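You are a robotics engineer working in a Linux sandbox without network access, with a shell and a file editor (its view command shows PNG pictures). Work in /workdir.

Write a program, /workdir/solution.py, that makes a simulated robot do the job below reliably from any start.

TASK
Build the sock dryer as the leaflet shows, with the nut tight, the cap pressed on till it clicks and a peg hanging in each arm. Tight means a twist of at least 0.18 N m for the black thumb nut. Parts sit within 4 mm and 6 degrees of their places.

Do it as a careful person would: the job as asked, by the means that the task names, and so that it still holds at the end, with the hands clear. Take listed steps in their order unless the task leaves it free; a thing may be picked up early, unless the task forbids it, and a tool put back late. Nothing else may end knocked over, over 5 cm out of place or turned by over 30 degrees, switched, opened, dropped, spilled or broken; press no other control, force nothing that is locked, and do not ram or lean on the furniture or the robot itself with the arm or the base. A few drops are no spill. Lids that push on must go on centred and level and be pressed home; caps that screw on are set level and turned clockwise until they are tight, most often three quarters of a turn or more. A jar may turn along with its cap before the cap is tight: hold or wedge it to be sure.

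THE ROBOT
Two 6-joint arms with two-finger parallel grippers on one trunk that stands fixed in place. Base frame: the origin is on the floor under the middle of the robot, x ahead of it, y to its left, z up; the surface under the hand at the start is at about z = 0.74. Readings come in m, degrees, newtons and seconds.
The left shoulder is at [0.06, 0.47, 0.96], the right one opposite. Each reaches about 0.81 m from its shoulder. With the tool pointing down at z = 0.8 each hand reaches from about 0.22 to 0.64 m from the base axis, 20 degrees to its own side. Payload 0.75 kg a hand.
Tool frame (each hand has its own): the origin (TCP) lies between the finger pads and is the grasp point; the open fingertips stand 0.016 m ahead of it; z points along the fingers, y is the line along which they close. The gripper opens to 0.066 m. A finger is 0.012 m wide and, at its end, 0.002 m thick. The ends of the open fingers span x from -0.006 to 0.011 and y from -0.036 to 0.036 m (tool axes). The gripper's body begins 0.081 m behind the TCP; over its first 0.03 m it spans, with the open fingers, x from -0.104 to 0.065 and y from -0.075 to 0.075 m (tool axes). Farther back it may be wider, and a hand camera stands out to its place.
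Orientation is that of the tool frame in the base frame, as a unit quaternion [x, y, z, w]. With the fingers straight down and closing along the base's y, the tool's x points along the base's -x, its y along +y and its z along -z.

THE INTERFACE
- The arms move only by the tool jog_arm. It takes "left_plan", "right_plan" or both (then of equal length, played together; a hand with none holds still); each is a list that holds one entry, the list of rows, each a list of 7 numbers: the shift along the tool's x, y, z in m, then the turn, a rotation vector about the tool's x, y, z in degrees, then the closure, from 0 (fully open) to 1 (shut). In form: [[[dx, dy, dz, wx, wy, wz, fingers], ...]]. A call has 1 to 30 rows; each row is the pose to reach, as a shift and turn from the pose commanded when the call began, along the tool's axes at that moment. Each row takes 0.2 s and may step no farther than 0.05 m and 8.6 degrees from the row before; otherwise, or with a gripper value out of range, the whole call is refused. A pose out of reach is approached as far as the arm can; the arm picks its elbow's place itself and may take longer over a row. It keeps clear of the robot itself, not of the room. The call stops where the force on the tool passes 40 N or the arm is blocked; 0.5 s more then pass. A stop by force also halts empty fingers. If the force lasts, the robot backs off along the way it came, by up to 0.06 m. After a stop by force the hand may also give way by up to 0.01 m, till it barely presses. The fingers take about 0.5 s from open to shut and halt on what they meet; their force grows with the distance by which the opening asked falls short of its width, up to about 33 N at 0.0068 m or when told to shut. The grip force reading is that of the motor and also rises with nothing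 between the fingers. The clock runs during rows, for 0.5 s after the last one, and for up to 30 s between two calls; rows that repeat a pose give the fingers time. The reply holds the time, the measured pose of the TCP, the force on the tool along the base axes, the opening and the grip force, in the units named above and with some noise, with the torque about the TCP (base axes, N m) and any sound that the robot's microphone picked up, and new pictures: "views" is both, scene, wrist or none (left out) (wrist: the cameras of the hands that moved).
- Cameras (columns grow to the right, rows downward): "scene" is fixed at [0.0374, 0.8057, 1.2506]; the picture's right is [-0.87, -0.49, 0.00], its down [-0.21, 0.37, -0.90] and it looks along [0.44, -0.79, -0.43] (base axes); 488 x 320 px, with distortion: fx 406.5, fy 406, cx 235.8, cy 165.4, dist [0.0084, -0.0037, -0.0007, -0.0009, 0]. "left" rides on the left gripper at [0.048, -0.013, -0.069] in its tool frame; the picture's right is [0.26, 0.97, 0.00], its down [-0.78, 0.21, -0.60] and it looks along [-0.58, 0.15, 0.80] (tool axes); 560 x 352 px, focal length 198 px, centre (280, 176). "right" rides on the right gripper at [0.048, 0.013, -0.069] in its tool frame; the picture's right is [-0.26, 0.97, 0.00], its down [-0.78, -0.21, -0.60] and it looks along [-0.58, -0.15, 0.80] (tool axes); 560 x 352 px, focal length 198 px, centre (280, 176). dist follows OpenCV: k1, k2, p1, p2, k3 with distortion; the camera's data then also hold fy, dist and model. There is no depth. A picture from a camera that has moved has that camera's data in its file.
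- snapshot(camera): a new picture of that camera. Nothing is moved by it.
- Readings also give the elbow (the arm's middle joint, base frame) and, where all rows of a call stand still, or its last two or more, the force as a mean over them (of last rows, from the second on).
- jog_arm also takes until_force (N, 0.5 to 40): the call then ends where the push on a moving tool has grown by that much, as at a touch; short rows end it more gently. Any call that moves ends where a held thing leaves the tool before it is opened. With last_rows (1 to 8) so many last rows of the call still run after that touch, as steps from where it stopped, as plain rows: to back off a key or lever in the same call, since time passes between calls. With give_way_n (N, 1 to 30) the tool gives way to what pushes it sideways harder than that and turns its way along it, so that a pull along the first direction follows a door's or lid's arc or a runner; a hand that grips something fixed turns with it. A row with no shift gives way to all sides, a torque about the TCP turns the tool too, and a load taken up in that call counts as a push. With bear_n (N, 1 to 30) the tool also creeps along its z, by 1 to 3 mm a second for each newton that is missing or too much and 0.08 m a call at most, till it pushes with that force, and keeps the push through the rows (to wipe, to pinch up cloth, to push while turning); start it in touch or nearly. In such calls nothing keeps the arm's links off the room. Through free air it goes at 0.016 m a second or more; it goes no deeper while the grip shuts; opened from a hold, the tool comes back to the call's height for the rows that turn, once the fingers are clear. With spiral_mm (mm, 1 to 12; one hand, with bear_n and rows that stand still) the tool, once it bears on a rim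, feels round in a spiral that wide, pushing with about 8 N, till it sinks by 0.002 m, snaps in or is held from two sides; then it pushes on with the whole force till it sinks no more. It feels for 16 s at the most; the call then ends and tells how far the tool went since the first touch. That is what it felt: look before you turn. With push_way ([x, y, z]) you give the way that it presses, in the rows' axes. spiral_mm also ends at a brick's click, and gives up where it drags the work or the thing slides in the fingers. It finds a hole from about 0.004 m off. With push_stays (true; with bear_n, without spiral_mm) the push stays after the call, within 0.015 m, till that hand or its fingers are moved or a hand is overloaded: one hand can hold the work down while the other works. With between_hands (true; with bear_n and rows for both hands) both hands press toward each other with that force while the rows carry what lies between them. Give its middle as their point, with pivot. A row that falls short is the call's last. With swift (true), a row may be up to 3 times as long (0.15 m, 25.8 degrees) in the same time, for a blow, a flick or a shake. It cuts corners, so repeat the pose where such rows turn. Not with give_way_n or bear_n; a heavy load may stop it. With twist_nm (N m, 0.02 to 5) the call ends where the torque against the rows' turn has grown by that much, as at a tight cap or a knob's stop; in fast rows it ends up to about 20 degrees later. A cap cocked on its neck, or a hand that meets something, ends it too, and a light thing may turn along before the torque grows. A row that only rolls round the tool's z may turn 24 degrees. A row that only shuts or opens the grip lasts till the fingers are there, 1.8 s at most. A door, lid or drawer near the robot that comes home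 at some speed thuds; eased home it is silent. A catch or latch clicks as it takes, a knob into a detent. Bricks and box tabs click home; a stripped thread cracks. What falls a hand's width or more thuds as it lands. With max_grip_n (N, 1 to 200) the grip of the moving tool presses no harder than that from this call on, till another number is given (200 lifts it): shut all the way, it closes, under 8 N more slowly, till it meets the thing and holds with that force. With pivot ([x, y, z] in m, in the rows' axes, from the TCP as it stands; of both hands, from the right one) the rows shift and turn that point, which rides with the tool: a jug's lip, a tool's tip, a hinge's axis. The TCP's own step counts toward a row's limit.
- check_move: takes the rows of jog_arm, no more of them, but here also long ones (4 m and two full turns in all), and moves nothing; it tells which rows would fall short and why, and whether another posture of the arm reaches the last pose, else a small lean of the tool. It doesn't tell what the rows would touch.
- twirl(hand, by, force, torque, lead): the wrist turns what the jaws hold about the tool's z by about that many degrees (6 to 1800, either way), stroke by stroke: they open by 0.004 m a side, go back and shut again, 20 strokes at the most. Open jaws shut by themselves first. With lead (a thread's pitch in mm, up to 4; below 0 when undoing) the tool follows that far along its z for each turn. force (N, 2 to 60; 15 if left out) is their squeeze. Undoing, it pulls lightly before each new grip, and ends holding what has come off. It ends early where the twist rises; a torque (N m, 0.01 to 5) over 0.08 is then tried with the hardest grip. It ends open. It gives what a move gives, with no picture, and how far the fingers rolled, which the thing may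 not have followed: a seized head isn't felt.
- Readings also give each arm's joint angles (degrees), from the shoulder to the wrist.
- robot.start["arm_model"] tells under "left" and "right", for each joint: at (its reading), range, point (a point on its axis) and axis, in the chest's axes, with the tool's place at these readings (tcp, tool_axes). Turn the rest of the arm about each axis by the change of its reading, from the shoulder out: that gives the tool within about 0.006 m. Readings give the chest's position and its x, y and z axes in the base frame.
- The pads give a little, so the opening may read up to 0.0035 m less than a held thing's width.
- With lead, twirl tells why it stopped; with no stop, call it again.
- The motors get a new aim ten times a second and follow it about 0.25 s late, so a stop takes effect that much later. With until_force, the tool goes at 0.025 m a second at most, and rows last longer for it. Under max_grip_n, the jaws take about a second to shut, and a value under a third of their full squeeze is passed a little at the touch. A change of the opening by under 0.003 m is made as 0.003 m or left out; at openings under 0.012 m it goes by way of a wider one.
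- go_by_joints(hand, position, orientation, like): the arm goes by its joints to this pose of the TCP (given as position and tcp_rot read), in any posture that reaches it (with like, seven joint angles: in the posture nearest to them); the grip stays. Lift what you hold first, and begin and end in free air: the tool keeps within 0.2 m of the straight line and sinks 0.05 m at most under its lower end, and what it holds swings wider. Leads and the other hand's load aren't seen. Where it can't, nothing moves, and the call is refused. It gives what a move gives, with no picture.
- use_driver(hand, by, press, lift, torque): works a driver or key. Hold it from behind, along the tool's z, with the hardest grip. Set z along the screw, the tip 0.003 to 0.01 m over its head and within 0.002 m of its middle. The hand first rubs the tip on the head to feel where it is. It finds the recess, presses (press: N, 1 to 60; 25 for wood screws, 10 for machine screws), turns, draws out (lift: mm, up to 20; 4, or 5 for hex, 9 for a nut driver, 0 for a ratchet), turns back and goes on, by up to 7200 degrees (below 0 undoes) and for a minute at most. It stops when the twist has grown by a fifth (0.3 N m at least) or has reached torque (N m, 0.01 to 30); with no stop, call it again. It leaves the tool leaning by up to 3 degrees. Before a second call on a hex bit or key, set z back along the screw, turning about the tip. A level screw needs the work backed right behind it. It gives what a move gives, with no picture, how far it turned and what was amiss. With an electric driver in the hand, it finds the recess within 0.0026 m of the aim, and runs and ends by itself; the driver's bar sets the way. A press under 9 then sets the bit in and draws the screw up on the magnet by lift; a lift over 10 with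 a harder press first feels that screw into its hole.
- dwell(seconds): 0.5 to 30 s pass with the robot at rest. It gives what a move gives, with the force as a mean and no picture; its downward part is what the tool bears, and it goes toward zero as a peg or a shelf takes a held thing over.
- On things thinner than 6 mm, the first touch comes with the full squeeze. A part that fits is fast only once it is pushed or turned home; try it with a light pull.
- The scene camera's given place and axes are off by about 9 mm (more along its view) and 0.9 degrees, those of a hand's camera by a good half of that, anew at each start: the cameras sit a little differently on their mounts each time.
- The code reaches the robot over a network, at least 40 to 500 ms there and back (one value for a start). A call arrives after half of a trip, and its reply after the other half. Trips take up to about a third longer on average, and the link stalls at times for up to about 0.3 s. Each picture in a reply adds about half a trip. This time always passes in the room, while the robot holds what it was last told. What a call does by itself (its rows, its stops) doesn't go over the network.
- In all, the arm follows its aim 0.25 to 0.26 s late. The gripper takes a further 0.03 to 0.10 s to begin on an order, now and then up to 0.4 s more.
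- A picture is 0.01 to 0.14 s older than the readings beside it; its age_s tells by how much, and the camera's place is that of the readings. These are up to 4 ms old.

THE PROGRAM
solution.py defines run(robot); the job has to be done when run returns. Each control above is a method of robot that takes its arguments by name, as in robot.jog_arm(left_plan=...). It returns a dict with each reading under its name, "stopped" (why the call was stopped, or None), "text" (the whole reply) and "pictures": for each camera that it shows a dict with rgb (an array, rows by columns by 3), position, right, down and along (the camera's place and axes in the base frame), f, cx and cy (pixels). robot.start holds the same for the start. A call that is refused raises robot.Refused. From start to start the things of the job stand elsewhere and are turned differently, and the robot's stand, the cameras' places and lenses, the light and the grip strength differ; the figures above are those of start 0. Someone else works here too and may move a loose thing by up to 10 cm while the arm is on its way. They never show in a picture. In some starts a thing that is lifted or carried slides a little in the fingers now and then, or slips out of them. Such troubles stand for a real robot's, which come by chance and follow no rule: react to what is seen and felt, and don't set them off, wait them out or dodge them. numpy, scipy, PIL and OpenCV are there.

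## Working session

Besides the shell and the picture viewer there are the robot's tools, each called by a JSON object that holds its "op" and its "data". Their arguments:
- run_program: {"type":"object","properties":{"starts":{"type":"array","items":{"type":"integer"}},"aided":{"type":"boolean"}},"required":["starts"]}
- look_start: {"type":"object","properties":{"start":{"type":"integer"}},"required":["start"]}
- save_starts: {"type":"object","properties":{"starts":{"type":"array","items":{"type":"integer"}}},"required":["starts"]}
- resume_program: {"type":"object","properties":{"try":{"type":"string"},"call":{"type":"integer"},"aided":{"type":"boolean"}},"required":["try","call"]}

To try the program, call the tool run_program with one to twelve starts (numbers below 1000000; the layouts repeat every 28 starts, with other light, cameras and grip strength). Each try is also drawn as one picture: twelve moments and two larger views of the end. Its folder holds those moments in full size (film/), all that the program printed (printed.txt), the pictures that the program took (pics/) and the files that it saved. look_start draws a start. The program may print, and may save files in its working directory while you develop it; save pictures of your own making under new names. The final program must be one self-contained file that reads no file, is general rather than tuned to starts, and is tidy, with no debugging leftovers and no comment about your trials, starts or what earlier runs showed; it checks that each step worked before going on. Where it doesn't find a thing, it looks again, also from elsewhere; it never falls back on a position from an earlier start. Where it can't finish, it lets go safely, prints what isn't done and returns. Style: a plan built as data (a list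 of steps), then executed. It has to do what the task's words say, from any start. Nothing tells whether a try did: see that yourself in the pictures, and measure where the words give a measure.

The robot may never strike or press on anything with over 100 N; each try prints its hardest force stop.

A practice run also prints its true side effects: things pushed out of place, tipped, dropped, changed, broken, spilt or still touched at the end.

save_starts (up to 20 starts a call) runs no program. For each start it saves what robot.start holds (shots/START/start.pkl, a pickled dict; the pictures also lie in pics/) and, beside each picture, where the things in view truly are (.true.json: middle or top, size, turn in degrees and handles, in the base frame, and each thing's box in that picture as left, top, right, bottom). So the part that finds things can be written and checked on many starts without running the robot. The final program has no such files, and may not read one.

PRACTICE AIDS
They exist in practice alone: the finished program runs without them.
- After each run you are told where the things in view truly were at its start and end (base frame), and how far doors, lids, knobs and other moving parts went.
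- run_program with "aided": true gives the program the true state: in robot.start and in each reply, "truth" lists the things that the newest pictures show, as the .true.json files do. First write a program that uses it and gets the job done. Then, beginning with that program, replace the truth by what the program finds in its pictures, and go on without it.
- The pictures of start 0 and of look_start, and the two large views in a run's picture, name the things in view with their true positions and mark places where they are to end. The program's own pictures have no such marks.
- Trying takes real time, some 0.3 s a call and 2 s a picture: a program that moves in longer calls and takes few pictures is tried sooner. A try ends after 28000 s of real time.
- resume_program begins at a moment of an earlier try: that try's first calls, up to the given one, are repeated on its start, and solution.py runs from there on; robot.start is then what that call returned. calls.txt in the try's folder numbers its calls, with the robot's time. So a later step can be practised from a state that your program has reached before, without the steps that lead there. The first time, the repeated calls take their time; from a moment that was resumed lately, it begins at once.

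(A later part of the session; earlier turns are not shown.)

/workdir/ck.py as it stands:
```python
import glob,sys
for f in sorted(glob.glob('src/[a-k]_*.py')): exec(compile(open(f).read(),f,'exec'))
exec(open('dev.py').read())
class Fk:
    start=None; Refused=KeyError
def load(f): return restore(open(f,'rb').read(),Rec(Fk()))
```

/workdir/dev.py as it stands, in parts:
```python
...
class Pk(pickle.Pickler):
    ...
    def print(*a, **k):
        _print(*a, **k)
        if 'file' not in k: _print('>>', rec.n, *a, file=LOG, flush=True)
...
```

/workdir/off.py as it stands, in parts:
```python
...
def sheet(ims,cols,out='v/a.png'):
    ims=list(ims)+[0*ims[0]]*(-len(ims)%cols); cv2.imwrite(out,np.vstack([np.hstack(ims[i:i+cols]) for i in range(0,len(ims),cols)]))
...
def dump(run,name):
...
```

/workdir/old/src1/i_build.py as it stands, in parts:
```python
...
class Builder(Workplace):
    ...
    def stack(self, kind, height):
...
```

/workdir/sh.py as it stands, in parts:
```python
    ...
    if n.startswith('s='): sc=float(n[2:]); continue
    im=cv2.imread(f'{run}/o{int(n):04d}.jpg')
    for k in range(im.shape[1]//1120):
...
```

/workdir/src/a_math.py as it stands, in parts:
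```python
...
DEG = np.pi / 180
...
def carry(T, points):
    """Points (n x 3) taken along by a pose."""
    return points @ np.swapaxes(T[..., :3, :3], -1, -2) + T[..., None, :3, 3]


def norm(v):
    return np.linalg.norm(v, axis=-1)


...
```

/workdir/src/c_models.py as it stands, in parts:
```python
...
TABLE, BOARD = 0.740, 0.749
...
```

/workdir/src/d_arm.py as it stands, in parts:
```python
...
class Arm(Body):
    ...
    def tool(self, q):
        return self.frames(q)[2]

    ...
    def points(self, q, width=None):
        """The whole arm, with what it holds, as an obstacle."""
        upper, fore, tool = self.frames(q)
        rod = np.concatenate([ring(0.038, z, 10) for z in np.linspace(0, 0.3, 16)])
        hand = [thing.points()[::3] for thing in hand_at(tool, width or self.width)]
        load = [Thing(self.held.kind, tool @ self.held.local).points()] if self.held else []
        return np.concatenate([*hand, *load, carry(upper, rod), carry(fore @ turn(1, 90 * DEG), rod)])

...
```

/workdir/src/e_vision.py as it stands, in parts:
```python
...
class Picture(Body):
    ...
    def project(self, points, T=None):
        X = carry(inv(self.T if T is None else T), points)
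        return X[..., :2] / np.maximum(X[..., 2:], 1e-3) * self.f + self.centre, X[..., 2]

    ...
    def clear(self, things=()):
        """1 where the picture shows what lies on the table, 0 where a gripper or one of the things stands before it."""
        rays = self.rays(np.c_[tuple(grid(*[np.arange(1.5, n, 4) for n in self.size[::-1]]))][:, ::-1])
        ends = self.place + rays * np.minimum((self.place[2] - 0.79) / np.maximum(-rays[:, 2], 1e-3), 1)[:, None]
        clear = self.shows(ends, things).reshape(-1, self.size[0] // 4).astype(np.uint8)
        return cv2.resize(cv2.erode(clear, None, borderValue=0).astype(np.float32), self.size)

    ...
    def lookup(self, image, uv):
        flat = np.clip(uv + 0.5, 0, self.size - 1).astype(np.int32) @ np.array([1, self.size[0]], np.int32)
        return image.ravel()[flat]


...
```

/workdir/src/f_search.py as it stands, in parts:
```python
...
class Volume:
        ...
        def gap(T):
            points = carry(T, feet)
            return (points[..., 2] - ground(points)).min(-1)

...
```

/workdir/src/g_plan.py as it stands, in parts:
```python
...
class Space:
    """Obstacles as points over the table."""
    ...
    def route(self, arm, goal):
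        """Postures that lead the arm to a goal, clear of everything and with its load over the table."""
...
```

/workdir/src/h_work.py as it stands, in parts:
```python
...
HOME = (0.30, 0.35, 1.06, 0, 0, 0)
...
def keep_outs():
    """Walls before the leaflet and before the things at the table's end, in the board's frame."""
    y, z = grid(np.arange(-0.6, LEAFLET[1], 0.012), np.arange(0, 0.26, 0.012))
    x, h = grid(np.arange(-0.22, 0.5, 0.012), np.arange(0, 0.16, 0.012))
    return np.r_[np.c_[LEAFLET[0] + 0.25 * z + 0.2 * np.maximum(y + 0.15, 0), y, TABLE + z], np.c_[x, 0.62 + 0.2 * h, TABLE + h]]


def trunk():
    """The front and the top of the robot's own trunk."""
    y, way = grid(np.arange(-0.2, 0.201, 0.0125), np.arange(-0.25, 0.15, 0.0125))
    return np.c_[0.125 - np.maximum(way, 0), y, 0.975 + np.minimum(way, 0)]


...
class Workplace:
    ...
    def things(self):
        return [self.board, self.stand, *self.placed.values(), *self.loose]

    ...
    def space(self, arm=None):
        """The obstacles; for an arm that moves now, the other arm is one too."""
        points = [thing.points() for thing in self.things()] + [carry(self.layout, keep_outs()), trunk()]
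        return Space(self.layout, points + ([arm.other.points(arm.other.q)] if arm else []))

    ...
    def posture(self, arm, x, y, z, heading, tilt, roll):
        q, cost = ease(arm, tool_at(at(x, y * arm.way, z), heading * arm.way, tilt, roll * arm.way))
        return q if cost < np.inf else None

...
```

View /workdir/v/a.png

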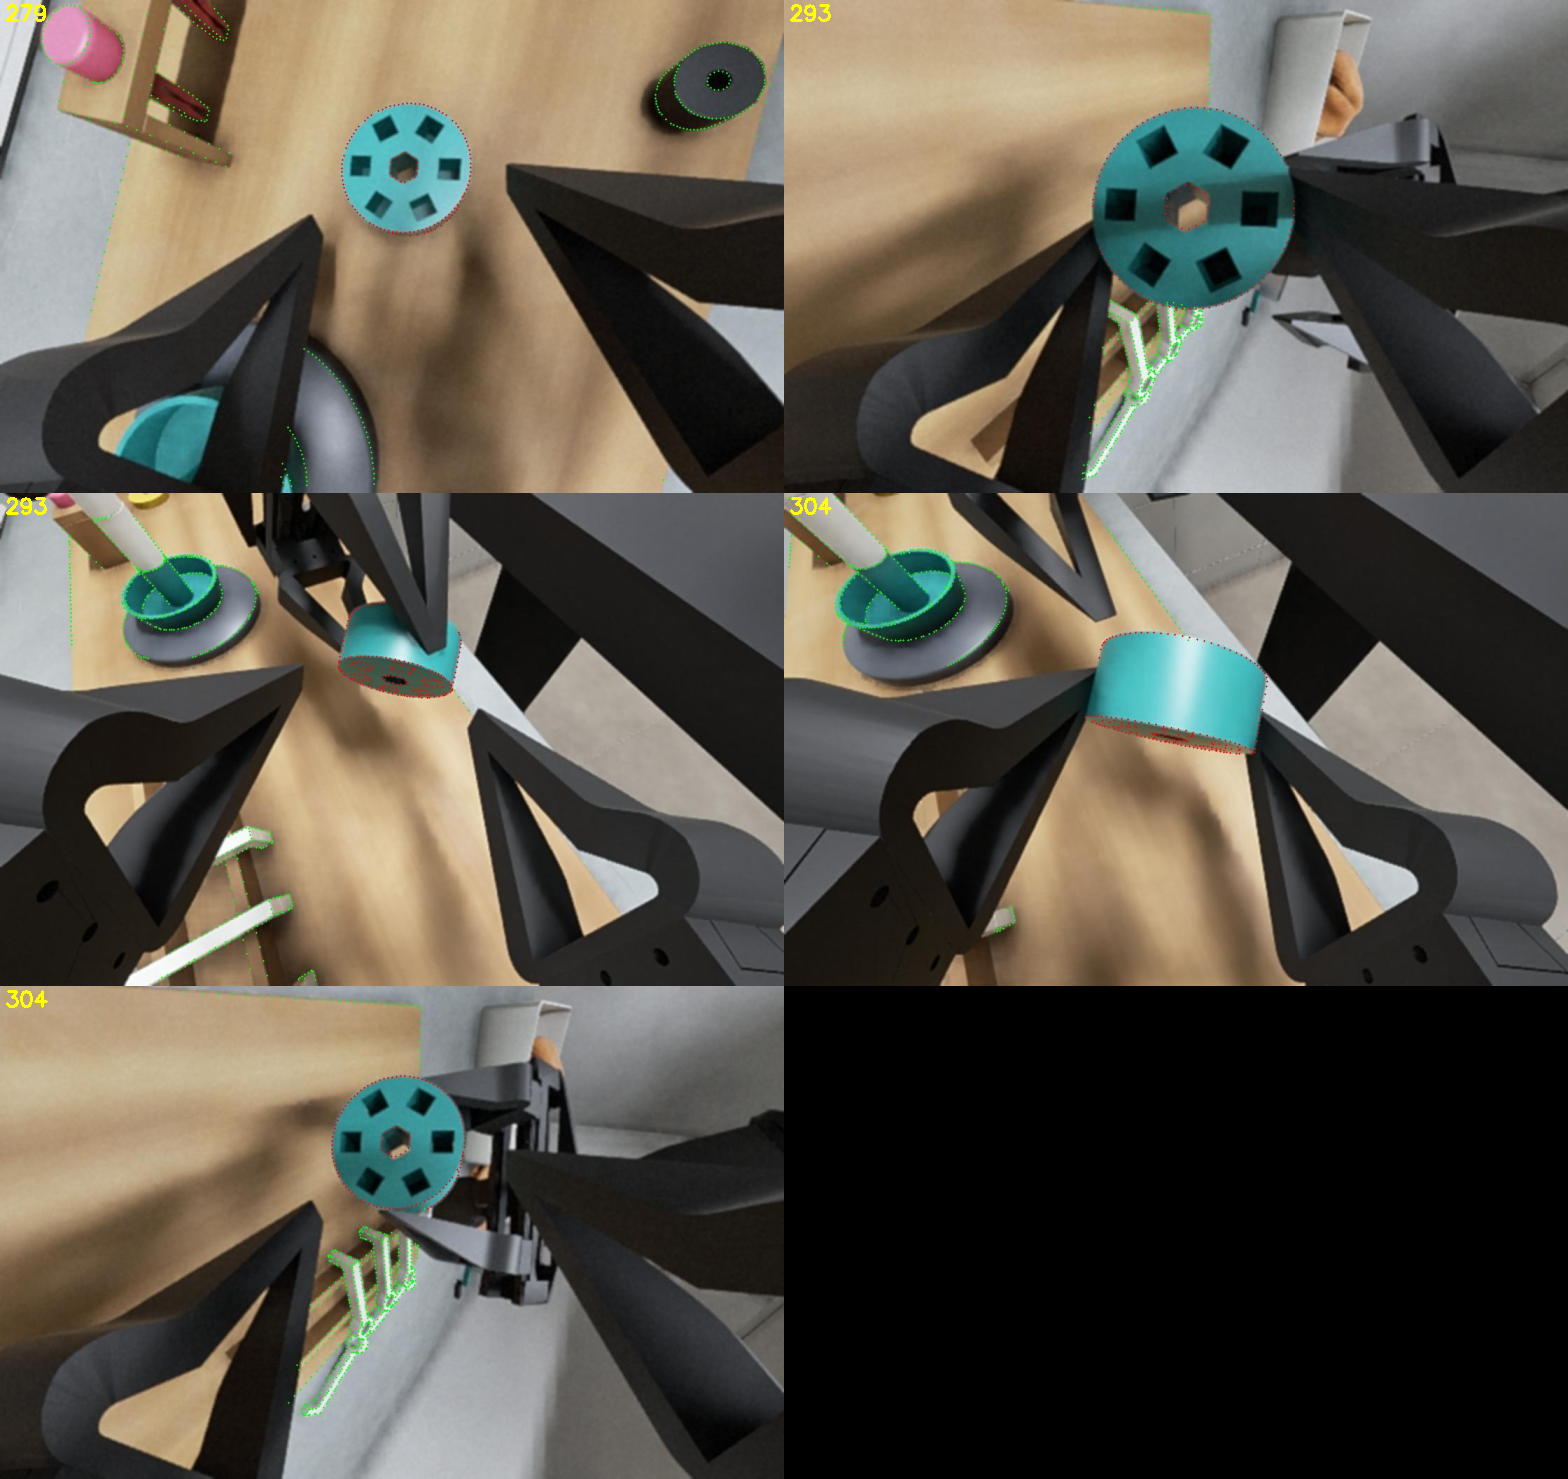

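```bash
cd /workdir/runs; echo ==13; grep gather 028_start13/trace.txt | head -2;  sed -n '/CK 11/,$p' 028_start13/trace.txt | grep -v "sight [0-9]*  stand" | cut -c1-170 | head -8; echo ==4; sed -n '/CK 03/,$p' 028_start4/trace.txt | grep -v "sight [0-9]*  stand" | cut -c1-170 | head -32
```

```text
==13
   gather 83 24 dish:0.84 hub:0.98 disc:0.88 arm:0.94 arm:0.94 arm:0.93 arm:0.89 arm:0.84 arm:0.75 sleeve:0.92 sleeve:0.88 nut:0.83 cap:0.83 missing []
   gather 83 24 missing []
CK 11 call 808 t 1450 23:01:36
>> 809 nut: no nut can be taken
   gather 853 14 nut:0.88@[ 0.662 -0.156  0.757] up 1.0 missing []
>> 853 nut: no nut can be taken
   gather 898 14 nut:0.82@[ 0.662 -0.157  0.757] up 1.0 missing []
>> 898 nut: no nut can be taken
   gather 942 14 nut:0.79@[ 0.663 -0.157  0.757] up 1.0 missing []
>> 942 nut: no nut can be taken
==4
CK 03 call 263 t 511 22:47:52
   pick 2.8s right {} skew 0 w 0.058 0.066 part [ 0.378 -0.243  0.762] pad [-0.  0. -0.] z [-0.34 -0.07 -0.94] q [30. 42. 86.  5. 74. 14.]
   sight 268 hub 0.95 [ 0.7  0.3  0.7  0.1  0.4 -0.3] stand 0.59 [ 1.4 -0.5  0.2] r 1.2 0.1s
   take 273 right True 0.058 0.0569 [ 0.2  0.6  0.1 -0.  -0.2  0.1]
   from_hand 0.0s right (0, (array([  46.,   35.,   68.,  -12.,   62., -142.]), np.float64(0.907)))
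   STOP 275 jog_arm stopped in row 4 (right hand): the held thing left the tool; the commanded pose is now the measured one
>> 275 hub: the hub slipped out of the right hand
   gather 290 4 hub:0.82@[ 0.391 -0.244  0.761] up -1.0 missing []
   pick 56.5s right {} skew 0 w 0.058 0.066 part [ 0.391 -0.244  0.761] pad [-0. -0. -0.] z [ 0.05 -0.64 -0.77] q [ 47.  48.  82. -31.  81. -35.]
   sight 293 hub 0.90 [-0.1  0.1 -0.5  0.4  0.1 -0.3] stand 0.71 [ 1.2 -0.7  0.8] r 0.1 0.1s
   take 298 right True 0.058 0.0564 [-0.1  0.5 -1.1 -0.  -0.   0.1]
   from_hand 0.9s right (np.int64(1), (array([0., 0., 0.]), np.float64(0.058)))
   sight 305 hub 0.53 [-0.  -0.5  0.8  0.3  0.1  2.6] stand 0.81 [-0.3 -0.3 -0.3] r 0.7 l 0.8 0.6s
>> 309 hub: the hub needs a new grip
   gather 323 4 hub:0.77@[0.355 0.108 0.778] up 0.0 missing []
>> 323 hub: no hub can be taken
   gather 366 14 hub:0.74@[0.354 0.109 0.778] up 0.0 missing []
>> 366 hub: no hub can be taken
   gather 410 14 hub:0.86@[0.354 0.109 0.778] up 0.0 missing []
>> 410 hub: no hub can be taken
   gather 454 14 hub:0.84@[0.354 0.109 0.779] up -0.0 missing []
   pick 171.3s left {'daring': True} skew 17 w 0.058 0.066 part [0.354 0.109 0.779] pad [0.001 0.001 0.011] z [-0.01 -0.76 -0.65] q [ -35.   32.  120. -100.   39.    3.]
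   sight 458 hub 0.61 [ 0.3 -0.5  0.4 -0.4 -0.2  0.3] stand 0.80 [-1.2 -0.  -0.9] l 0.7 0.4s
   NOTE 463 heard thud
   take 463 left False 0.058 0.0 [ 0.4  0.1 -0.3  0.   0.1  0.2]
>> 463 hub: the hub is not between the fingers
   gather 478 4 missing ['hub']
   gather 521 18 missing ['hub']
   gather 556 29 missing ['hub']
>> 556 hub: no hub can be taken
   gather 600 14 missing ['hub']
   gather 635 25 missing ['hub']
```

```bash
cd /workdir/runs; echo ==7; sed -n '/CK 11/,/CK 14/p' 028_start7/trace.txt | grep -v "sight [0-9]*  stand" | cut -c1-190 | awk '!/wind/ || NR%8==0' | head -70; echo ==0;  sed -n '/CK 12/,/CK 14/p' 028_start0/trace.txt | cut -c1-190 | grep -v pick| tail -32 | head -22
```

```text
==7
CK 11 call 663 t 1260 22:59:44
   pick 0.1s right {} skew 0 w 0.0312 0.047 part [ 0.401 -0.152  0.757] pad [-0.     0.     0.003] z [-0.22  0.44 -0.87] q [  31.   39.   96.   40.   50. -112.]
   sight 668 nut 0.80 [ 0.6 -0.2  0.7 -0.1 -0.1  1.4] stand 0.67 [0.7 1.5 0.4] r 0.6 0.3s
   take 673 right True 0.0312 0.0304 [ 0.6 -0.9  0.3 -0.1  0.1  0.1]
   from_hand 0.0s right (0, (array([53., 34., 61., -1., 54.,  4.]), np.float64(0.957)))
   sight 679 nut 0.74 [ 0.3 -0.6 -0.7  0.1  0.2  0.1] stand 0.76 [0.  0.6 0.1] r 1.0 l 0.6 0.5s
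   sight 686 nut 0.73 [-0.2  0.4 -0.3  0.4  0.5 -0. ] stand 0.84 [-0.4 -0.3  0.8] r 0.2 l 0.4 1.1s
   rub 693 0.4 [ 1.8  0.5 21.4] [-0.2  0.6 21.1]
   rub 695 1.2 [-0.2  0.6 21.1] [ 2.5 -1.  21.9]
   rub 698 2.0 [ 2.5 -1.  21.9] [ 3.2 -3.1 21.4]
   lower 699 False [ 0.1 -0.3 26.4] [ 3.7 -3.1 22.2]
   sight 703 nut 0.74 [ 0.1 -0.5  0.4 -1.2 -1.1 -0.1] stand 0.80 [-0.7 -0.7  0.4] r 0.3 l 0.2 0.6s
   sight 710 nut 0.74 [ 0.2  0.2  0.2  0.5  0.  -0.2] stand 0.85 [-0.9 -1.3 -0.1] r 0.4 l 0.1 0.6s
   rub 717 0.4 [ 1.5  1.4 21.9] [-0.   0.1 21.7]
   rub 719 1.2 [-0.   0.1 21.7] [-0.2 -0.9 25.7]
   rub 722 2.0 [-0.2 -0.9 25.7] [ 0.2 -2.6 21.8]
   lower 729 True [-0.3  0.2 25.1] [-0.5  1.2  0.2]
   sight 732 nut 0.75 [ 1.9 -0.5 -0.4  0.1 -0.1 -0. ] stand 0.80 [-1.3 -1.3 -0.4] r 0.5 l 0.3 0.6s
   sight 738 nut 0.84 [ 0.4 -0.3 -0.2  0.1 -0.5  0.6] stand 0.73 [-0.9 -1.6 -0.3] r 0.6 l 0.2 0.3s
   accept True [-0.2 -0.6 -0.3] 0.5 0.84
CK 12 call 738 t 1418 23:02:49
>> 740 tighten the nut: no free way for the right arm
>> 740 tighten the nut: no free way for the right arm
>> 740 tighten the nut: no free way for the right arm
>> 740 tighten the nut: no free way for the right arm
>> 740 tighten the nut: no free way for the right arm
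>> 740 tighten the nut: no free way for the right arm
>> 740 tighten the nut: no free way for the right arm
>> 740 tighten the nut: no free way for the right arm
>> 740 tighten the nut: no free way for the right arm
>> 740 tighten the nut: no free way for the right arm
>> 740 tighten the nut: no free way for the right arm
>> 740 tighten the nut: no free way for the right arm
CK 13 call 740 t 1432 23:04:49
>> 740 FAILED 13 tighten the nut
   pick 7.7s left {} skew 0 w 0.017 0.033 part [ 0.27  -0.118  0.759] pad [-0.     0.     0.001] z [ 0.15 -0.32 -0.94] q [-72.  56.  58.   6.  45.  -6.]
   sight 745 cap 0.79 [-0.4  0.6  1.   0.5 -0.3  0.4] stand 0.64 [-1.9 -2.2 -0.5] l 0.9 0.3s
   take 752 left True 0.017 0.0168 [-0.9 -0.1  0.1  0.1 -0.2  0. ]
   from_hand 0.2s left (0, (array([-51.,  34.,  56.,   2.,  70.,   3.]), np.float64(0.973)))
   sight 758 cap 0.78 [ 0.1  1.1 -0.1 -1.7  0.5  0.2] stand 0.73 [ 0.2 -1.9 -0.8] l 1.1 r 0.8 0.7s
   sight 765 cap 0.76 [-0.3 -0.1 -0.7 -0.4 -0.1 -0.1] stand 0.77 [ 0.3 -2.1 -0.8] l 0.9 r 0.4 0.6s
   lower 771 True [-0.2 -0.5 12.3] [ 0.5 -0.4  2.5]
   sight 774 cap 0.74 [-0.1 -0.5  0.3 -1.   0.1 -0.1] stand 0.80 [ 0.2 -1.9 -0.8] l 0.5 r 0.3 0.7s
>> 781 cap: the cap does not click
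   from_hand 0.2s left (0, (array([-46.,  37.,  53., -14.,  74.,  51.]), np.float64(0.973)))
   sight 788 cap 0.80 [ 0.4 -0.  -0.   2.7 -0.1 -0.2] stand 0.74 [-1.3 -3.8 -0.4] l 0.5 r 0.9 0.5s
   sight 794 cap 0.81 [ 0.2 -0.2 -0.6 -1.   1.1 -0.2] stand 0.87 [-1.4 -4.4 -0.5] l 0.6 r 0.3 0.3s
   lower 802 True [-0.7 -0.2  7.4] [-0.1  0.3  3.7]
   sight 805 cap 0.81 [-0.  -0.2  0.2  0.  -0.9 -0. ] stand 0.88 [-1.6 -4.6  0.2] l 0.2 r 0.4 0.5s
>> 812 cap: the cap does not click
   from_hand 0.1s left (0, (array([-54.,  35.,  56.,  11.,  70., -23.]), np.float64(0.973)))
   sight 819 cap 0.74 [ 0.3  0.   0.3  0.6 -0.  -0.1] stand 0.80 [-0.5 -3.7  0.2] l 0.4 r 0.8 0.5s
   sight 825 cap 0.70 [-0.7 -0.4 -0.6 -0.5  1.6 -0.1] stand 0.87 [-0.4 -3.2  0.1] l 1.2 r 0.8 0.5s
   rub 834 0.4 [ 2.  -0.1  7.8] [-0.2  0.7  9.4]
   rub 836 1.2 [-0.2  0.7  9.4] [-0.4  0.9  5.4]
   lower 839 True [ 0.3 -0.4 17.5] [ 0.7 -0.9  4.2]
   sight 842 cap 0.71 [-0.4 -0.3 -0.5 -0.6  0.3 -0. ] stand 0.87 [-0.6 -2.8  0.1] l 0.6 r 0.3 0.5s
>> 849 cap: the cap does not click
   from_hand 0.2s left (0, (array([-51.,  32.,  61.,   1.,  64.,   2.]), np.float64(0.973)))
   sight 856 cap 0.75 [ 0.  -0.1  1.2  0.6 -0.5 -0. ] stand 0.75 [ 0.2 -2.9 -0.3] l 1.0 r 0.5 0.5s
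   sight 860 cap 0.76 [-0.3  0.1 -0.9 -1.3 -0.1 -0.2] stand 0.75 [ 0.5 -2.6 -0.6] l 0.8 r 0.5 0.6s
   rub 868 0.4 [ 1.4 -1.5  8.5] [0.3 0.2 3.6]
   lower 870 True [ 1.1  0.1 14.5] [-0.  -0.1  3.2]
   sight 873 cap 0.73 [-0.2  0.  -0.2  0.4  0.5 -0. ] stand 0.75 [ 0.6 -2.7 -0.2] l 0.5 r 0.3 0.5s
>> 880 cap: the cap does not click
   from_hand 0.1s left (0, (array([-45.,  37.,  52., -15.,  75.,  49.]), np.float64(0.973)))
   sight 887 cap 0.81 [ 0.1 -0.4  0.5  1.3 -0.5 -0.1] stand 0.81 [ 0.3 -1.9  0.1] l 0.5 r 0.4 0.3s
   sight 894 cap 0.80 [-0.3  0.1  0.2 -1.   0.3 -0.1] stand 0.83 [-0.  -1.7  0.6] l 0.5 r 0.1 0.5s
   lower 902 True [-0.7  0.7 13.4] [ 0.5 -0.5  3.4]
   sight 905 cap 0.77 [ 0.1 -0.3 -0.5 -0.1 -0.4 -0. ] stand 0.85 [-0.6 -1.1  0.8] l 0.6 r 0.2 0.5s
==0
   wind 1201 40 0.02 [-0.02, 0.07, 0.07] [1.0, -0.3, 0.4] 0.0296 [-0.9, 0.1, 16.6] [([0.485, -0.081, 0.907], -95.0)]
   wind 1202 44 0.03 [0.09, -0.09, 0.08] [0.5, -1.1, -0.2] 0.0296 [-0.3, 0.8, 15.5] [([0.485, -0.081, 0.907], -95.0)]
   wind 1207 5 0.04 [0.05, 0.12, 0.07] [6.9, 5.1, 0.0] 0.0303 [-0.2, 0.5, 16.2] [([0.485, -0.081, 0.907], -95.0)]
   wind 1208 10 0.02 [0.08, 0.1, 0.05] [7.1, 5.8, 0.2] 0.0303 [-0.6, 0.0, 16.4] [([0.485, -0.081, 0.907], -95.0)]
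   wind 1209 15 0.01 [0.05, 0.01, 0.05] [6.2, 4.5, -0.3] 0.0303 [-0.8, 0.5, 17.1] [([0.485, -0.081, 0.907], -95.0)]
   wind 1210 20 0.02 [0.04, 0.03, 0.06] [5.3, 4.0, -1.2] 0.0303 [-1.4, 0.7, 16.7] [([0.485, -0.081, 0.907], -95.0)]
   wind 1211 25 0.01 [0.13, -0.01, 0.06] [-2.5, -2.4, 0.6] 0.0289 [-0.8, -0.3, 15.8] [([0.485, -0.081, 0.907], -95.0)]
   wind 1212 30 0.08 [0.15, 0.13, 0.13] [-2.3, -2.8, 0.6] 0.0289 [-0.5, 0.0, 15.7] [([0.485, -0.081, 0.907], -95.0)]
   wind 1213 31 0.11 [0.25, 0.09, 0.15] [-1.4, -3.2, 0.4] 0.0289 [-0.1, 0.3, 16.8] [([0.485, -0.081, 0.907], -95.0)]
   wind 1214 32 0.1 [0.12, -0.01, 0.15] [-2.7, -2.8, 0.2] 0.0289 [0.2, -0.1, 16.8] [([0.485, -0.081, 0.907], -95.0)]
   wind 1215 33 0.14 [0.12, 0.02, 0.18] [-0.8, -3.4, 0.2] 0.0289 [-0.7, 0.1, 16.8] [([0.485, -0.081, 0.907], -95.0)]
   wind 1216 34 0.08 [0.07, 0.04, 0.13] [-2.4, -2.6, 0.0] 0.0289 [-0.6, 0.3, 16.3] [([0.485, -0.081, 0.907], -95.0)]
   wind 1217 35 0.22 [0.1, 0.07, 0.26] [-1.3, -3.0, 0.7] 0.0289 [0.2, -0.2, 15.5] [([0.485, -0.081, 0.907], -95.0)]
   wind 1218 36 0.19 [0.19, -0.05, 0.23] [-2.3, -3.8, -0.6] 0.0289 [-0.4, 0.2, 16.4] [([0.485, -0.081, 0.907], -95.0)]
   wind 1219 37 0.23 [0.2, 0.06, 0.27] [-1.8, -3.2, 0.5] 0.0289 [-0.8, 0.2, 15.4] [([0.485, -0.081, 0.907], -95.0)]
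   wind 1220 38 0.26 [0.18, 0.01, 0.3] [-1.4, -3.4, 0.2] 0.0289 [-0.8, 0.1, 16.1] [([0.485, -0.081, 0.907], -95.0)]
   wind 1222 39 0.28 [0.17, 0.03, 0.33] [-0.8, -1.9, -0.2] 0.0289 [-0.8, 0.1, 15.8] [([0.485, -0.081, 0.907], -95.0)]
   wind 1224 40 0.28 [0.13, 0.04, 0.32] [-1.1, -2.4, 0.2] 0.0289 [-0.9, -0.2, 16.0] [([0.485, -0.081, 0.907], -95.0)]
CK 13 call 1231 t 2130 23:21:10
>> 1231 cap: no free way for the left arm
>> 1231 cap: no free way for the left arm
>> 1231 cap: no free way for the left arm
```

```bash
cd /workdir; export OMP_NUM_THREADS=1 OPENBLAS_NUM_THREADS=1; cat > t41.py <<'E'
from off import *
import time
def diag(b,arm,goal):
    sp=b.space(arm)
    print(arm.side,'q',np.round(arm.q/DEG),'goal',np.round(goal/DEG),'place',arm.place,arm.tool(goal)[:3,3],'w',arm.width,'other',arm.other.place,np.round(arm.other.q/DEG))
    print(' ends',[round(sp.gap(arm,q,arm.width,arm.held,-1),4) for q in (arm.q,goal)])
    for name,pts in [(t.kind,t.points()) for t in b.things()]+[('other',arm.other.points(arm.other.q)),('keep',carry(b.layout,keep_outs())),('trunk',trunk())]:
        s=Space(b.layout,[pts]); g=[round(s.gap(arm,q,arm.width,arm.held,-1),4) for q in (arm.q,goal)]
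        if min(g)<.02: print('   ',name,g)
    ok=0;t=time.time()
    for i in range(5):
        try: sp.route(arm,goal); ok+=1
        except Setback: pass
    print(' ok',ok,time.time()-t)
b=load('runs/028_start0/ck_13.pkl'); a=b.arms[0]; diag(b,a,b.posture(a,*HOME)); a=b.arms[1]; diag(b,a,b.posture(a,*HOME))
b=load('runs/028_start7/ck_13.pkl')
for a in b.arms: diag(b,a,b.posture(a,*HOME))
E
python3 t41.py
```

```text
left q [-67.  51.  66.  48.  44.  98.] goal [-24. -15. 104.  -4.  91. -23.] place [ 0.382 -0.079  0.824] [0.305 0.35  1.071] w 0.0659 other [ 0.457 -0.077  1.011] [ 52.  33.  56. -25.  79.  66.]
 ends [np.float32(0.0093), np.float32(0.027)]
    arm [np.float32(0.016), np.float32(0.027)]
    arm [np.float32(0.0093), np.float32(0.027)]
 ok 0 16.39667057991028
right q [ 52.  33.  56. -25.  79.  66.] goal [ 24. -15. 104.   1.  92.  26.] place [ 0.457 -0.077  1.011] [ 0.305 -0.35   1.071] w 0.0659 other [ 0.382 -0.079  0.824] [-67.  51.  66.  48.  44.  98.]
 ends [np.float32(0.027), np.float32(0.027)]
 ok 5 0.45680665969848633
left q [-28. -17. 106.   2.  91. -24.] goal [-28. -17. 106.   2.  91. -25.] place [0.306 0.35  1.069] [0.305 0.35  1.071] w 0.0658 other [0.427 0.003 1.019] [53. 29. 62. -2. 59.  4.]
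 ends [np.float32(0.027), np.float32(0.027)]
 ok 5 0.3222672939300537
right q [53. 29. 62. -2. 59.  4.] goal [ 26. -17. 106.   0.  91.  28.] place [0.427 0.003 1.019] [ 0.305 -0.35   1.071] w 0.0661 other [0.306 0.35  1.069] [-28. -17. 106.   2.  91. -24.]
 ends [np.float32(0.027), np.float32(0.027)]
 ok 5 0.46880674362182617
```

```bash
cd /workdir/runs; echo ==20; sed -n '/CK 12/,/CK 14/p' 028_start20/trace.txt | grep -v "sight [0-9]*  stand" | cut -c1-190 | awk '!/wind/ {print prev; print; prev=""} /wind/ {prev=$0}' | grep . | tail -52; echo == 27; sed -n '/CK 17/,$p' 028_start27/trace.txt | grep -v "sight [0-9]*  stand" | cut -c1-190 | head -50 | tail -42
```

```text
==20
   wind 1071 44 0.05 [-0.14, -0.01, 0.09] [1.4, 0.4, -1.9] 0.0308 [-0.6, -0.4, 16.3] [([0.486, -0.131, 0.907], 30.0)]
   sight 1076 nut 0.88 [-0.1  0.2 -0.7  0.1  0.  -0.2] stand 0.73 [-3.5  0.4  0.4] r 0.1 0.2s
   wind 1101 44 0.03 [-0.07, -0.09, 0.07] [0.0, -1.0, -0.7] 0.0304 [-1.2, -1.4, 15.9] [([0.486, -0.131, 0.907], 29.0)]
   sight 1106 nut 0.88 [ 0.2 -0.6 -1.   0.2 -0.1 -1.3] stand 0.73 [-3.5 -0.1 -0.6] r 0.4 0.2s
   wind 1121 19 0.29 [0.11, 0.06, 0.33] [-1.7, -2.2, 6.2] 0.0296 [-1.0, -0.5, 17.2] [([0.486, -0.132, 0.907], 28.0)]
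CK 13 call 1128 t 1959 23:19:07
   pick 3.6s right {} skew 0 w 0.017 0.033 part [ 0.383 -0.597  0.759] pad [-0.     0.    -0.002] z [-0.02  0.14 -0.99] q [-22.  23. 122.  10.  40.  55.]
   sight 1133 cap 0.79 [-0.1 -0.   0.1 -0.7 -1.3 -0.4] stand 0.00 [-3.5 -0.1 -0.6] r 0.4 0.2s
   take 1140 right True 0.017 0.0172 [-0.8  0.7 -0.4  0.  -0.1  0.1]
   from_hand 0.1s right (0, (array([  41.,   34.,   57.,   -8.,   82., -145.]), np.float64(0.973)))
   sight 1147 cap 0.59 [ 1.1 -1.2  2.2 -1.8 -2.9  0. ] stand 0.85 [-1.6 -0.5 -1. ] r 1.5 l 1.5 0.5s
   sight 1152 cap 0.61 [-0.3  0.5 -0.6 -2.1 -3.4 -0.2] stand 0.87 [-0.9 -0.4 -0.9] r 0.7 l 1.0 0.6s
   sight 1159 cap 0.66 [-0.4  0.7 -1.3 -1.5 -0.8  0.4] stand 0.87 [-0.5 -0.6 -0.7] r 0.3 l 0.8 0.6s
>> 1159 cap: the cap has shifted in the hand
   from_hand 0.1s right (0, (array([  39.,   41.,   43.,   -2.,   96., -157.]), np.float64(0.973)))
   sight 1168 cap 0.67 [ 1.3 -1.1  1.   1.1  1.7  0.1] stand 0.83 [-0.2 -0.6 -1.2] r 1.3 l 0.7 0.6s
   sight 1172 cap 0.68 [-0.1  0.2  0.3  0.1 -1.1 -0.1] stand 0.85 [-0.1 -0.8 -1. ] r 0.7 l 0.3 0.6s
   lower 1179 True [ 0.2 -0.1 12.5] [1.  0.5 2.5]
   sight 1182 cap 0.70 [-0.1 -0.1 -0.9  0.  -0.1 -0. ] stand 0.82 [ 0.2 -0.8 -1.7] r 0.6 l 0.4 0.7s
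>> 1189 cap: the cap does not click
   from_hand 0.1s right (0, (array([  40.,   40.,   45.,   -3.,   94., -156.]), np.float64(0.973)))
   sight 1198 cap 0.67 [ 0.8 -0.4  0.5 -0.3  0.7 -0. ] stand 0.82 [ 0.6 -0.7 -2.1] r 0.9 l 0.6 0.9s
   sight 1205 cap 0.67 [ 0.2  0.2 -0.  -0.1 -0.5  1.2] stand 0.88 [ 0.6 -1.1 -2.4] r 0.3 l 0.4 1.7s
   lower 1211 True [ 0.1  0.2 12.3] [0.7 0.  2.7]
   sight 1214 cap 0.63 [-0.  -0.1 -0.1  0.  -0.3 -0. ] stand 0.92 [ 0.6 -1.2 -2.2] r 0.3 l 0.4 0.7s
>> 1221 cap: the cap does not click
   from_hand 0.2s right (0, (array([  40.,   40.,   45.,   -3.,   95., -154.]), np.float64(0.973)))
   sight 1229 cap 0.63 [ 0.3  0.2 -1.  -0.7  2.   0. ] stand 0.85 [ 0.8 -1.4 -2.1] r 0.8 l 1.0 0.9s
   sight 1236 cap 0.64 [ 0.  -0.1 -0.4 -1.4 -0.5 -2.7] stand 0.89 [ 0.8 -1.1 -2.3] r 0.4 l 0.4 1.5s
   lower 1242 True [ 0.3 -0.1 12.3] [0.2 0.1 1.2]
   sight 1245 cap 0.63 [ 0.2 -0.3  0.5  1.3 -0.   0.1] stand 0.92 [ 0.6 -0.9 -2.7] r 0.2 l 0.2 1.4s
>> 1252 cap: the cap does not click
   from_hand 0.2s right (0, (array([  40.,   39.,   47.,   -3.,   92., -136.]), np.float64(0.973)))
   sight 1260 cap 0.61 [ 0.6 -1.1  0.9  0.9  0.1  0.7] stand 0.82 [ 0.4 -0.4 -2.3] r 1.1 l 0.8 0.6s
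   sight 1267 cap 0.65 [-0.2  0.6 -1.4 -0.3 -1.1 -0.6] stand 0.82 [ 0.1 -0.3 -2.3] r 0.3 l 0.4 0.7s
   lower 1274 True [ 0.   0.3 10.8] [ 0.7 -0.4  1.1]
   sight 1277 cap 0.59 [-0.  -0.3  0.4  1.7 -1.8 -1.5] stand 0.81 [ 0.  -0.3 -1.8] r 0.2 l 0.4 0.6s
>> 1284 cap: the cap does not click
   from_hand 0.1s right (0, (array([ 39.,  41.,  43.,  -4.,  96., 162.]), np.float64(0.973)))
   sight 1294 cap 0.65 [ 0.1 -0.5 -1.4 -2.5  1.1 -0.9] stand 0.79 [ 0.3  0.4 -2.6] r 0.8 l 0.4 0.9s
   sight 1301 cap 0.74 [ 2.3 -2.1  5.2  4.5  6.2 -0.8] stand 0.82 [ 0.6  0.7 -3. ] r 0.4 l 0.6 0.6s
   sight 1308 cap 0.68 [-0.3 -0.2  0.5 -0.4  0.7  0.1] stand 0.75 [ 0.5  0.5 -3.2] r 0.5 l 0.6 0.9s
>> 1308 cap: the cap has shifted in the hand
   from_hand 0.5s right (0, (array([  41.,   33.,   59.,   -6.,   82., -147.]), np.float64(0.973)))
   sight 1317 cap 0.69 [ 0.  -0.3 -1.1 -0.8 -1.7 -0.1] stand 0.84 [ 0.7 -0.1 -3. ] r 0.7 l 1.0 0.8s
   sight 1324 cap 0.63 [-0.4  0.5 -0.7 -0.5 -0.9  0.2] stand 0.86 [ 0.7 -0.5 -2.1] r 0.2 l 0.5 0.9s
   rub 1328 0.4 [ 0.6  0.3 11.9] [ 1.2 -0.2  5.3]
   NOTE 1331 heard snap
   lower 1331 True [-0.5  0.  12.8] [1.  0.3 3.6]
   sight 1338 cap 0.75 [-0.  -0.  -0.8 -1.3 -0.2  0.7] stand 0.87 [ 1.  -0.6 -1.3] r 0.3 l 0.4 1.4s
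   accept True [ 0.4 -0.4 -0.8] 1.2 0.75
CK 14 call 1338 t 2334 23:25:52
== 27
   sight 1527 peg 0.55 [-4.1  1.6  2.   1.   2.9  1.6] stand 0.77 [-0.3 -0.8 -1.7] r 0.8 l 0.4 0.5s
   sight 1533 peg 0.79 [  0.2   0.4   0.2  -0.6  -1.6 -12.6] stand 0.78 [-0.3 -0.6 -1.9] r 0.4 l 0.3 0.5s
   accept True [ 0.2  1.  -0.2] 0.9 0.79
CK 18 call 1533 t 2899 23:39:42
   pick 25.3s right {'daring': True} skew 0 w 0.022 0.036 part [ 0.567 -0.421  0.784] pad [0.001 0.001 0.028] z [ 0.04 -0.07 -1.  ] q [10. 44. 68. -6. 68. 12.]
   sight 1538 peg 0.24 [-1.4  0.8  0.2 -0.1  0.  89.6] stand 0.00 [-0.3 -0.6 -1.9] r 3.0 0.3s
>> 1538 peg 5: the peg is not where it was
   gather 1552 4 missing ['peg']
   gather 1596 18 missing ['peg']
   gather 1632 29 missing ['peg']
>> 1632 peg 5: no peg can be taken
   gather 1676 14 missing ['peg']
   gather 1712 25 missing ['peg']
>> 1712 peg 5: no peg can be taken
   gather 1756 14 missing ['peg']
   gather 1792 25 missing ['peg']
>> 1792 peg 5: no peg can be taken
   gather 1836 14 peg:0.57@[ 0.241 -0.343  0.761] up 0.8 peg:0.58@[ 0.219 -0.335  0.771] up -0.8 missing []
   pick 21.6s right {} skew 0 w 0.022 0.038 part [ 0.241 -0.343  0.761] pad [0.    0.    0.024] z [ 0.13 -0.33 -0.93] q [ 47.  12. 139. -32.  42.  98.]
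   sight 1839 peg 0.16 [-5.8  7.3 -2.5 -4.1 -3.3 -7.5] stand 0.00 [-2.7 -1.6 -2. ] r 2.0 0.5s
>> 1839 peg 5: the peg is not where it was
   gather 1851 4 missing ['peg']
   pick 24.3s right {} skew 0 w 0.022 0.038 part [ 0.219 -0.335  0.771] pad [-0.     0.     0.024] z [ 0.81  0.03 -0.58] q [ 92.  40. 163.  69. -59.  41.]
   NOTE 1853 right hand out of reach, approached as far as the arm can row 5 (row 5: the arm would meet the robot's body; short by 0.007 m and 2.0 degrees)
>> 1853 peg 5: the right arm was stopped
   pick 17.7s right {} skew 0 w 0.022 0.038 part [ 0.219 -0.335  0.771] pad [-0.     0.     0.024] z [ 0.81  0.03 -0.58] q [ 92.  40. 164.  70. -58.  41.]
   NOTE 1855 right hand out of reach, approached as far as the arm can row 1 (row 1: the arm would meet the robot's body; short by 0.026 m and 5.0 degrees)
>> 1855 peg 5: the right arm was stopped
   pick 19.1s right {} skew 0 w 0.022 0.038 part [ 0.219 -0.335  0.771] pad [-0.     0.     0.024] z [ 0.81  0.03 -0.58] q [ 92.  40. 164.  70. -58.  41.]
   NOTE 1857 right hand out of reach, approached as far as the arm can row 1 (row 1: the arm would meet the robot's body; short by 0.025 m and 5.0 degrees)
>> 1857 peg 5: the right arm was stopped
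   pick 19.7s right {} skew 0 w 0.022 0.038 part [ 0.219 -0.335  0.771] pad [-0.     0.     0.024] z [ 0.81  0.03 -0.58] q [ 92.  40. 164.  70. -58.  41.]
   NOTE 1859 right hand out of reach, approached as far as the arm can row 1 (row 1: the arm would meet the robot's body; short by 0.025 m and 5.0 degrees)
>> 1859 peg 5: the right arm was stopped
   pick 20.2s right {} skew 0 w 0.022 0.038 part [ 0.219 -0.335  0.771] pad [-0.     0.     0.024] z [ 0.81  0.03 -0.58] q [ 92.  40. 164.  70. -58.  41.]
   NOTE 1861 right hand out of reach, approached as far as the arm can row 1 (row 1: the arm would meet the robot's body; short by 0.025 m and 5.0 degrees)
>> 1861 peg 5: the right arm was stopped
   pick 18.8s right {} skew 0 w 0.022 0.038 part [ 0.219 -0.335  0.771] pad [-0.     0.     0.024] z [ 0.81  0.03 -0.58] q [ 92.  40. 164.  70. -58.  41.]
   NOTE 1863 right hand out of reach, approached as far as the arm can row 1 (row 1: the arm would meet the robot's body; short by 0.026 m and 5.0 degrees)
>> 1863 peg 5: the right arm was stopped
   pick 19.4s right {} skew 0 w 0.022 0.038 part [ 0.219 -0.335  0.771] pad [-0.     0.     0.024] z [ 0.81  0.03 -0.58] q [ 92.  40. 164.  70. -58.  41.]
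   NOTE 1865 right hand out of reach, approached as far as the arm can row 1 (row 1: the arm would meet the robot's body; short by 0.026 m and 5.0 degrees)
```

```bash
cd /workdir; cat > cr.py <<'E'
import sys,cv2,numpy as np,glob
run='runs/'+sys.argv[1]; half=110; ims=[]
for n in sys.argv[2:]:
    if n.startswith('h='): half=int(n[2:]); continue
    im=cv2.imread(f'{run}/o{int(n):04d}.jpg')
    for k in range(im.shape[1]//1120):
        t=im[:,k*1120:(k+1)*1120]; m=(t[...,2]>170)&(t[...,1]<70)&(t[...,0]<70)
        c=np.median(np.argwhere(m),0).astype(int) if m.sum()>5 else np.array([352,560])
        c=np.clip(c,half,np.array(t.shape[:2])-half); t=cv2.resize(t[c[0]-half:c[0]+half,c[1]-half:c[1]+half],(330,330),interpolation=cv2.INTER_CUBIC)
        cv2.putText(t,n,(5,20),0,.7,(0,255,255),2); ims.append(t)
ims+=[0*ims[0]]*(-len(ims)%4)
cv2.imwrite('v/a.png',np.vstack([np.hstack(ims[i:i+4]) for i in range(0,len(ims),4)]))
E
python3 cr.py 028_start20 h=80 1147 1182 1236 1245 1301 1324
```

```text
(no output)
```

View /workdir/v/a.png

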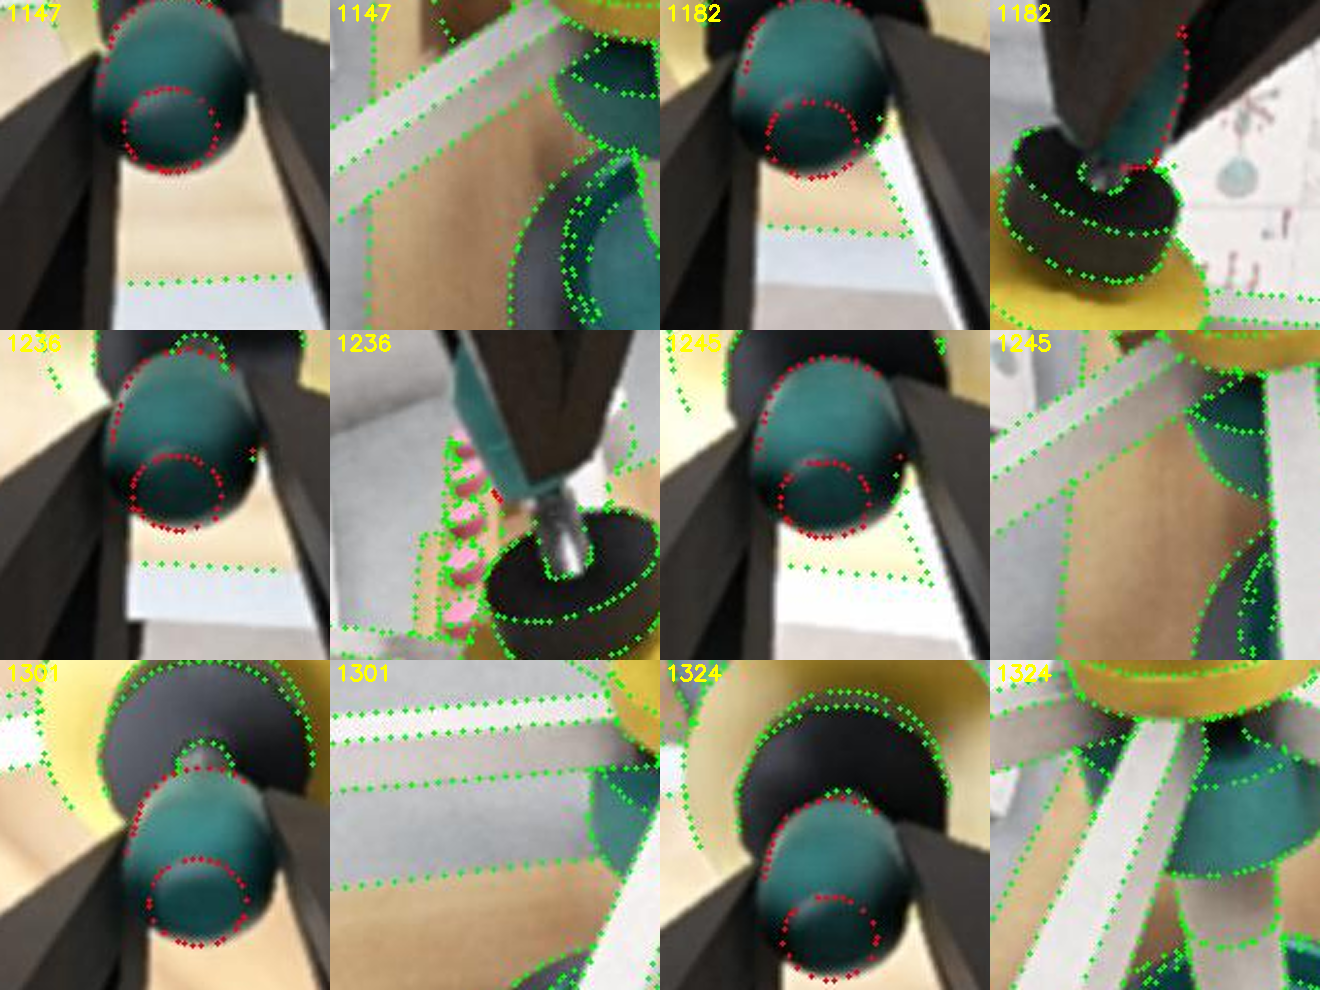

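```bash
cd /workdir; export OMP_NUM_THREADS=1 OPENBLAS_NUM_THREADS=1; cat > t42.py <<'E'
from off import *
import resource
def rss(): return resource.getrusage(resource.RUSAGE_SELF).ru_maxrss//1024
print('base',rss())
def mosaic(b,P,z=TABLE,s=0.002):
    x,y=np.meshgrid(np.arange(0.5,-0.4,-s),np.arange(0.8,-0.8,-s),indexing='ij')
    pts=carry(b.layout,np.c_[x.ravel(),y.ravel(),0*x.ravel()+z]); tot=np.zeros((len(pts),3)); w=np.zeros(len(pts))
    for p in P:
        uv,d=p.project(pts); k=p.lookup(p.clear(),uv)*(d>0)/norm(pts-p.place)**6
        tot+=k[:,None]*np.stack([p.lookup(p.tones[...,c].copy(),uv) for c in (2,1,0)],1); w+=k
    im=(tot/(w[:,None]+1e-9)).reshape(*x.shape,3).astype(np.uint8)
    for v in np.arange(-.3,.5,.1): cv2.putText(im,f'-{v:.1f}',(0,int((.5-v)/s)+3),0,.35,(0,0,255),1)
    for v in np.arange(-.7,.8,.1): cv2.putText(im,f'|{v:.1f}',(int((.8-v)/s),10),0,.35,(0,0,255),1)
    return im
ims=[]
for r in ('028_start27','028_start13','028_start7','028_start11'):
    b,P,k=dump(r,'g0082' if r!='028_start13' else 'g0083'); ims.append(mosaic(b,P)); print(r,b.layout[:3,3],rss())
sheet(ims,2)
E
python3 t42.py
```

```text
base 100
028_start27 [ 0.5 -0.   0. ] 360
028_start13 [0.54 0.02 0.  ] 413
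028_start7 [0.44 0.02 0.  ] 458
028_start11 [ 0.5  -0.14  0.  ] 889
```

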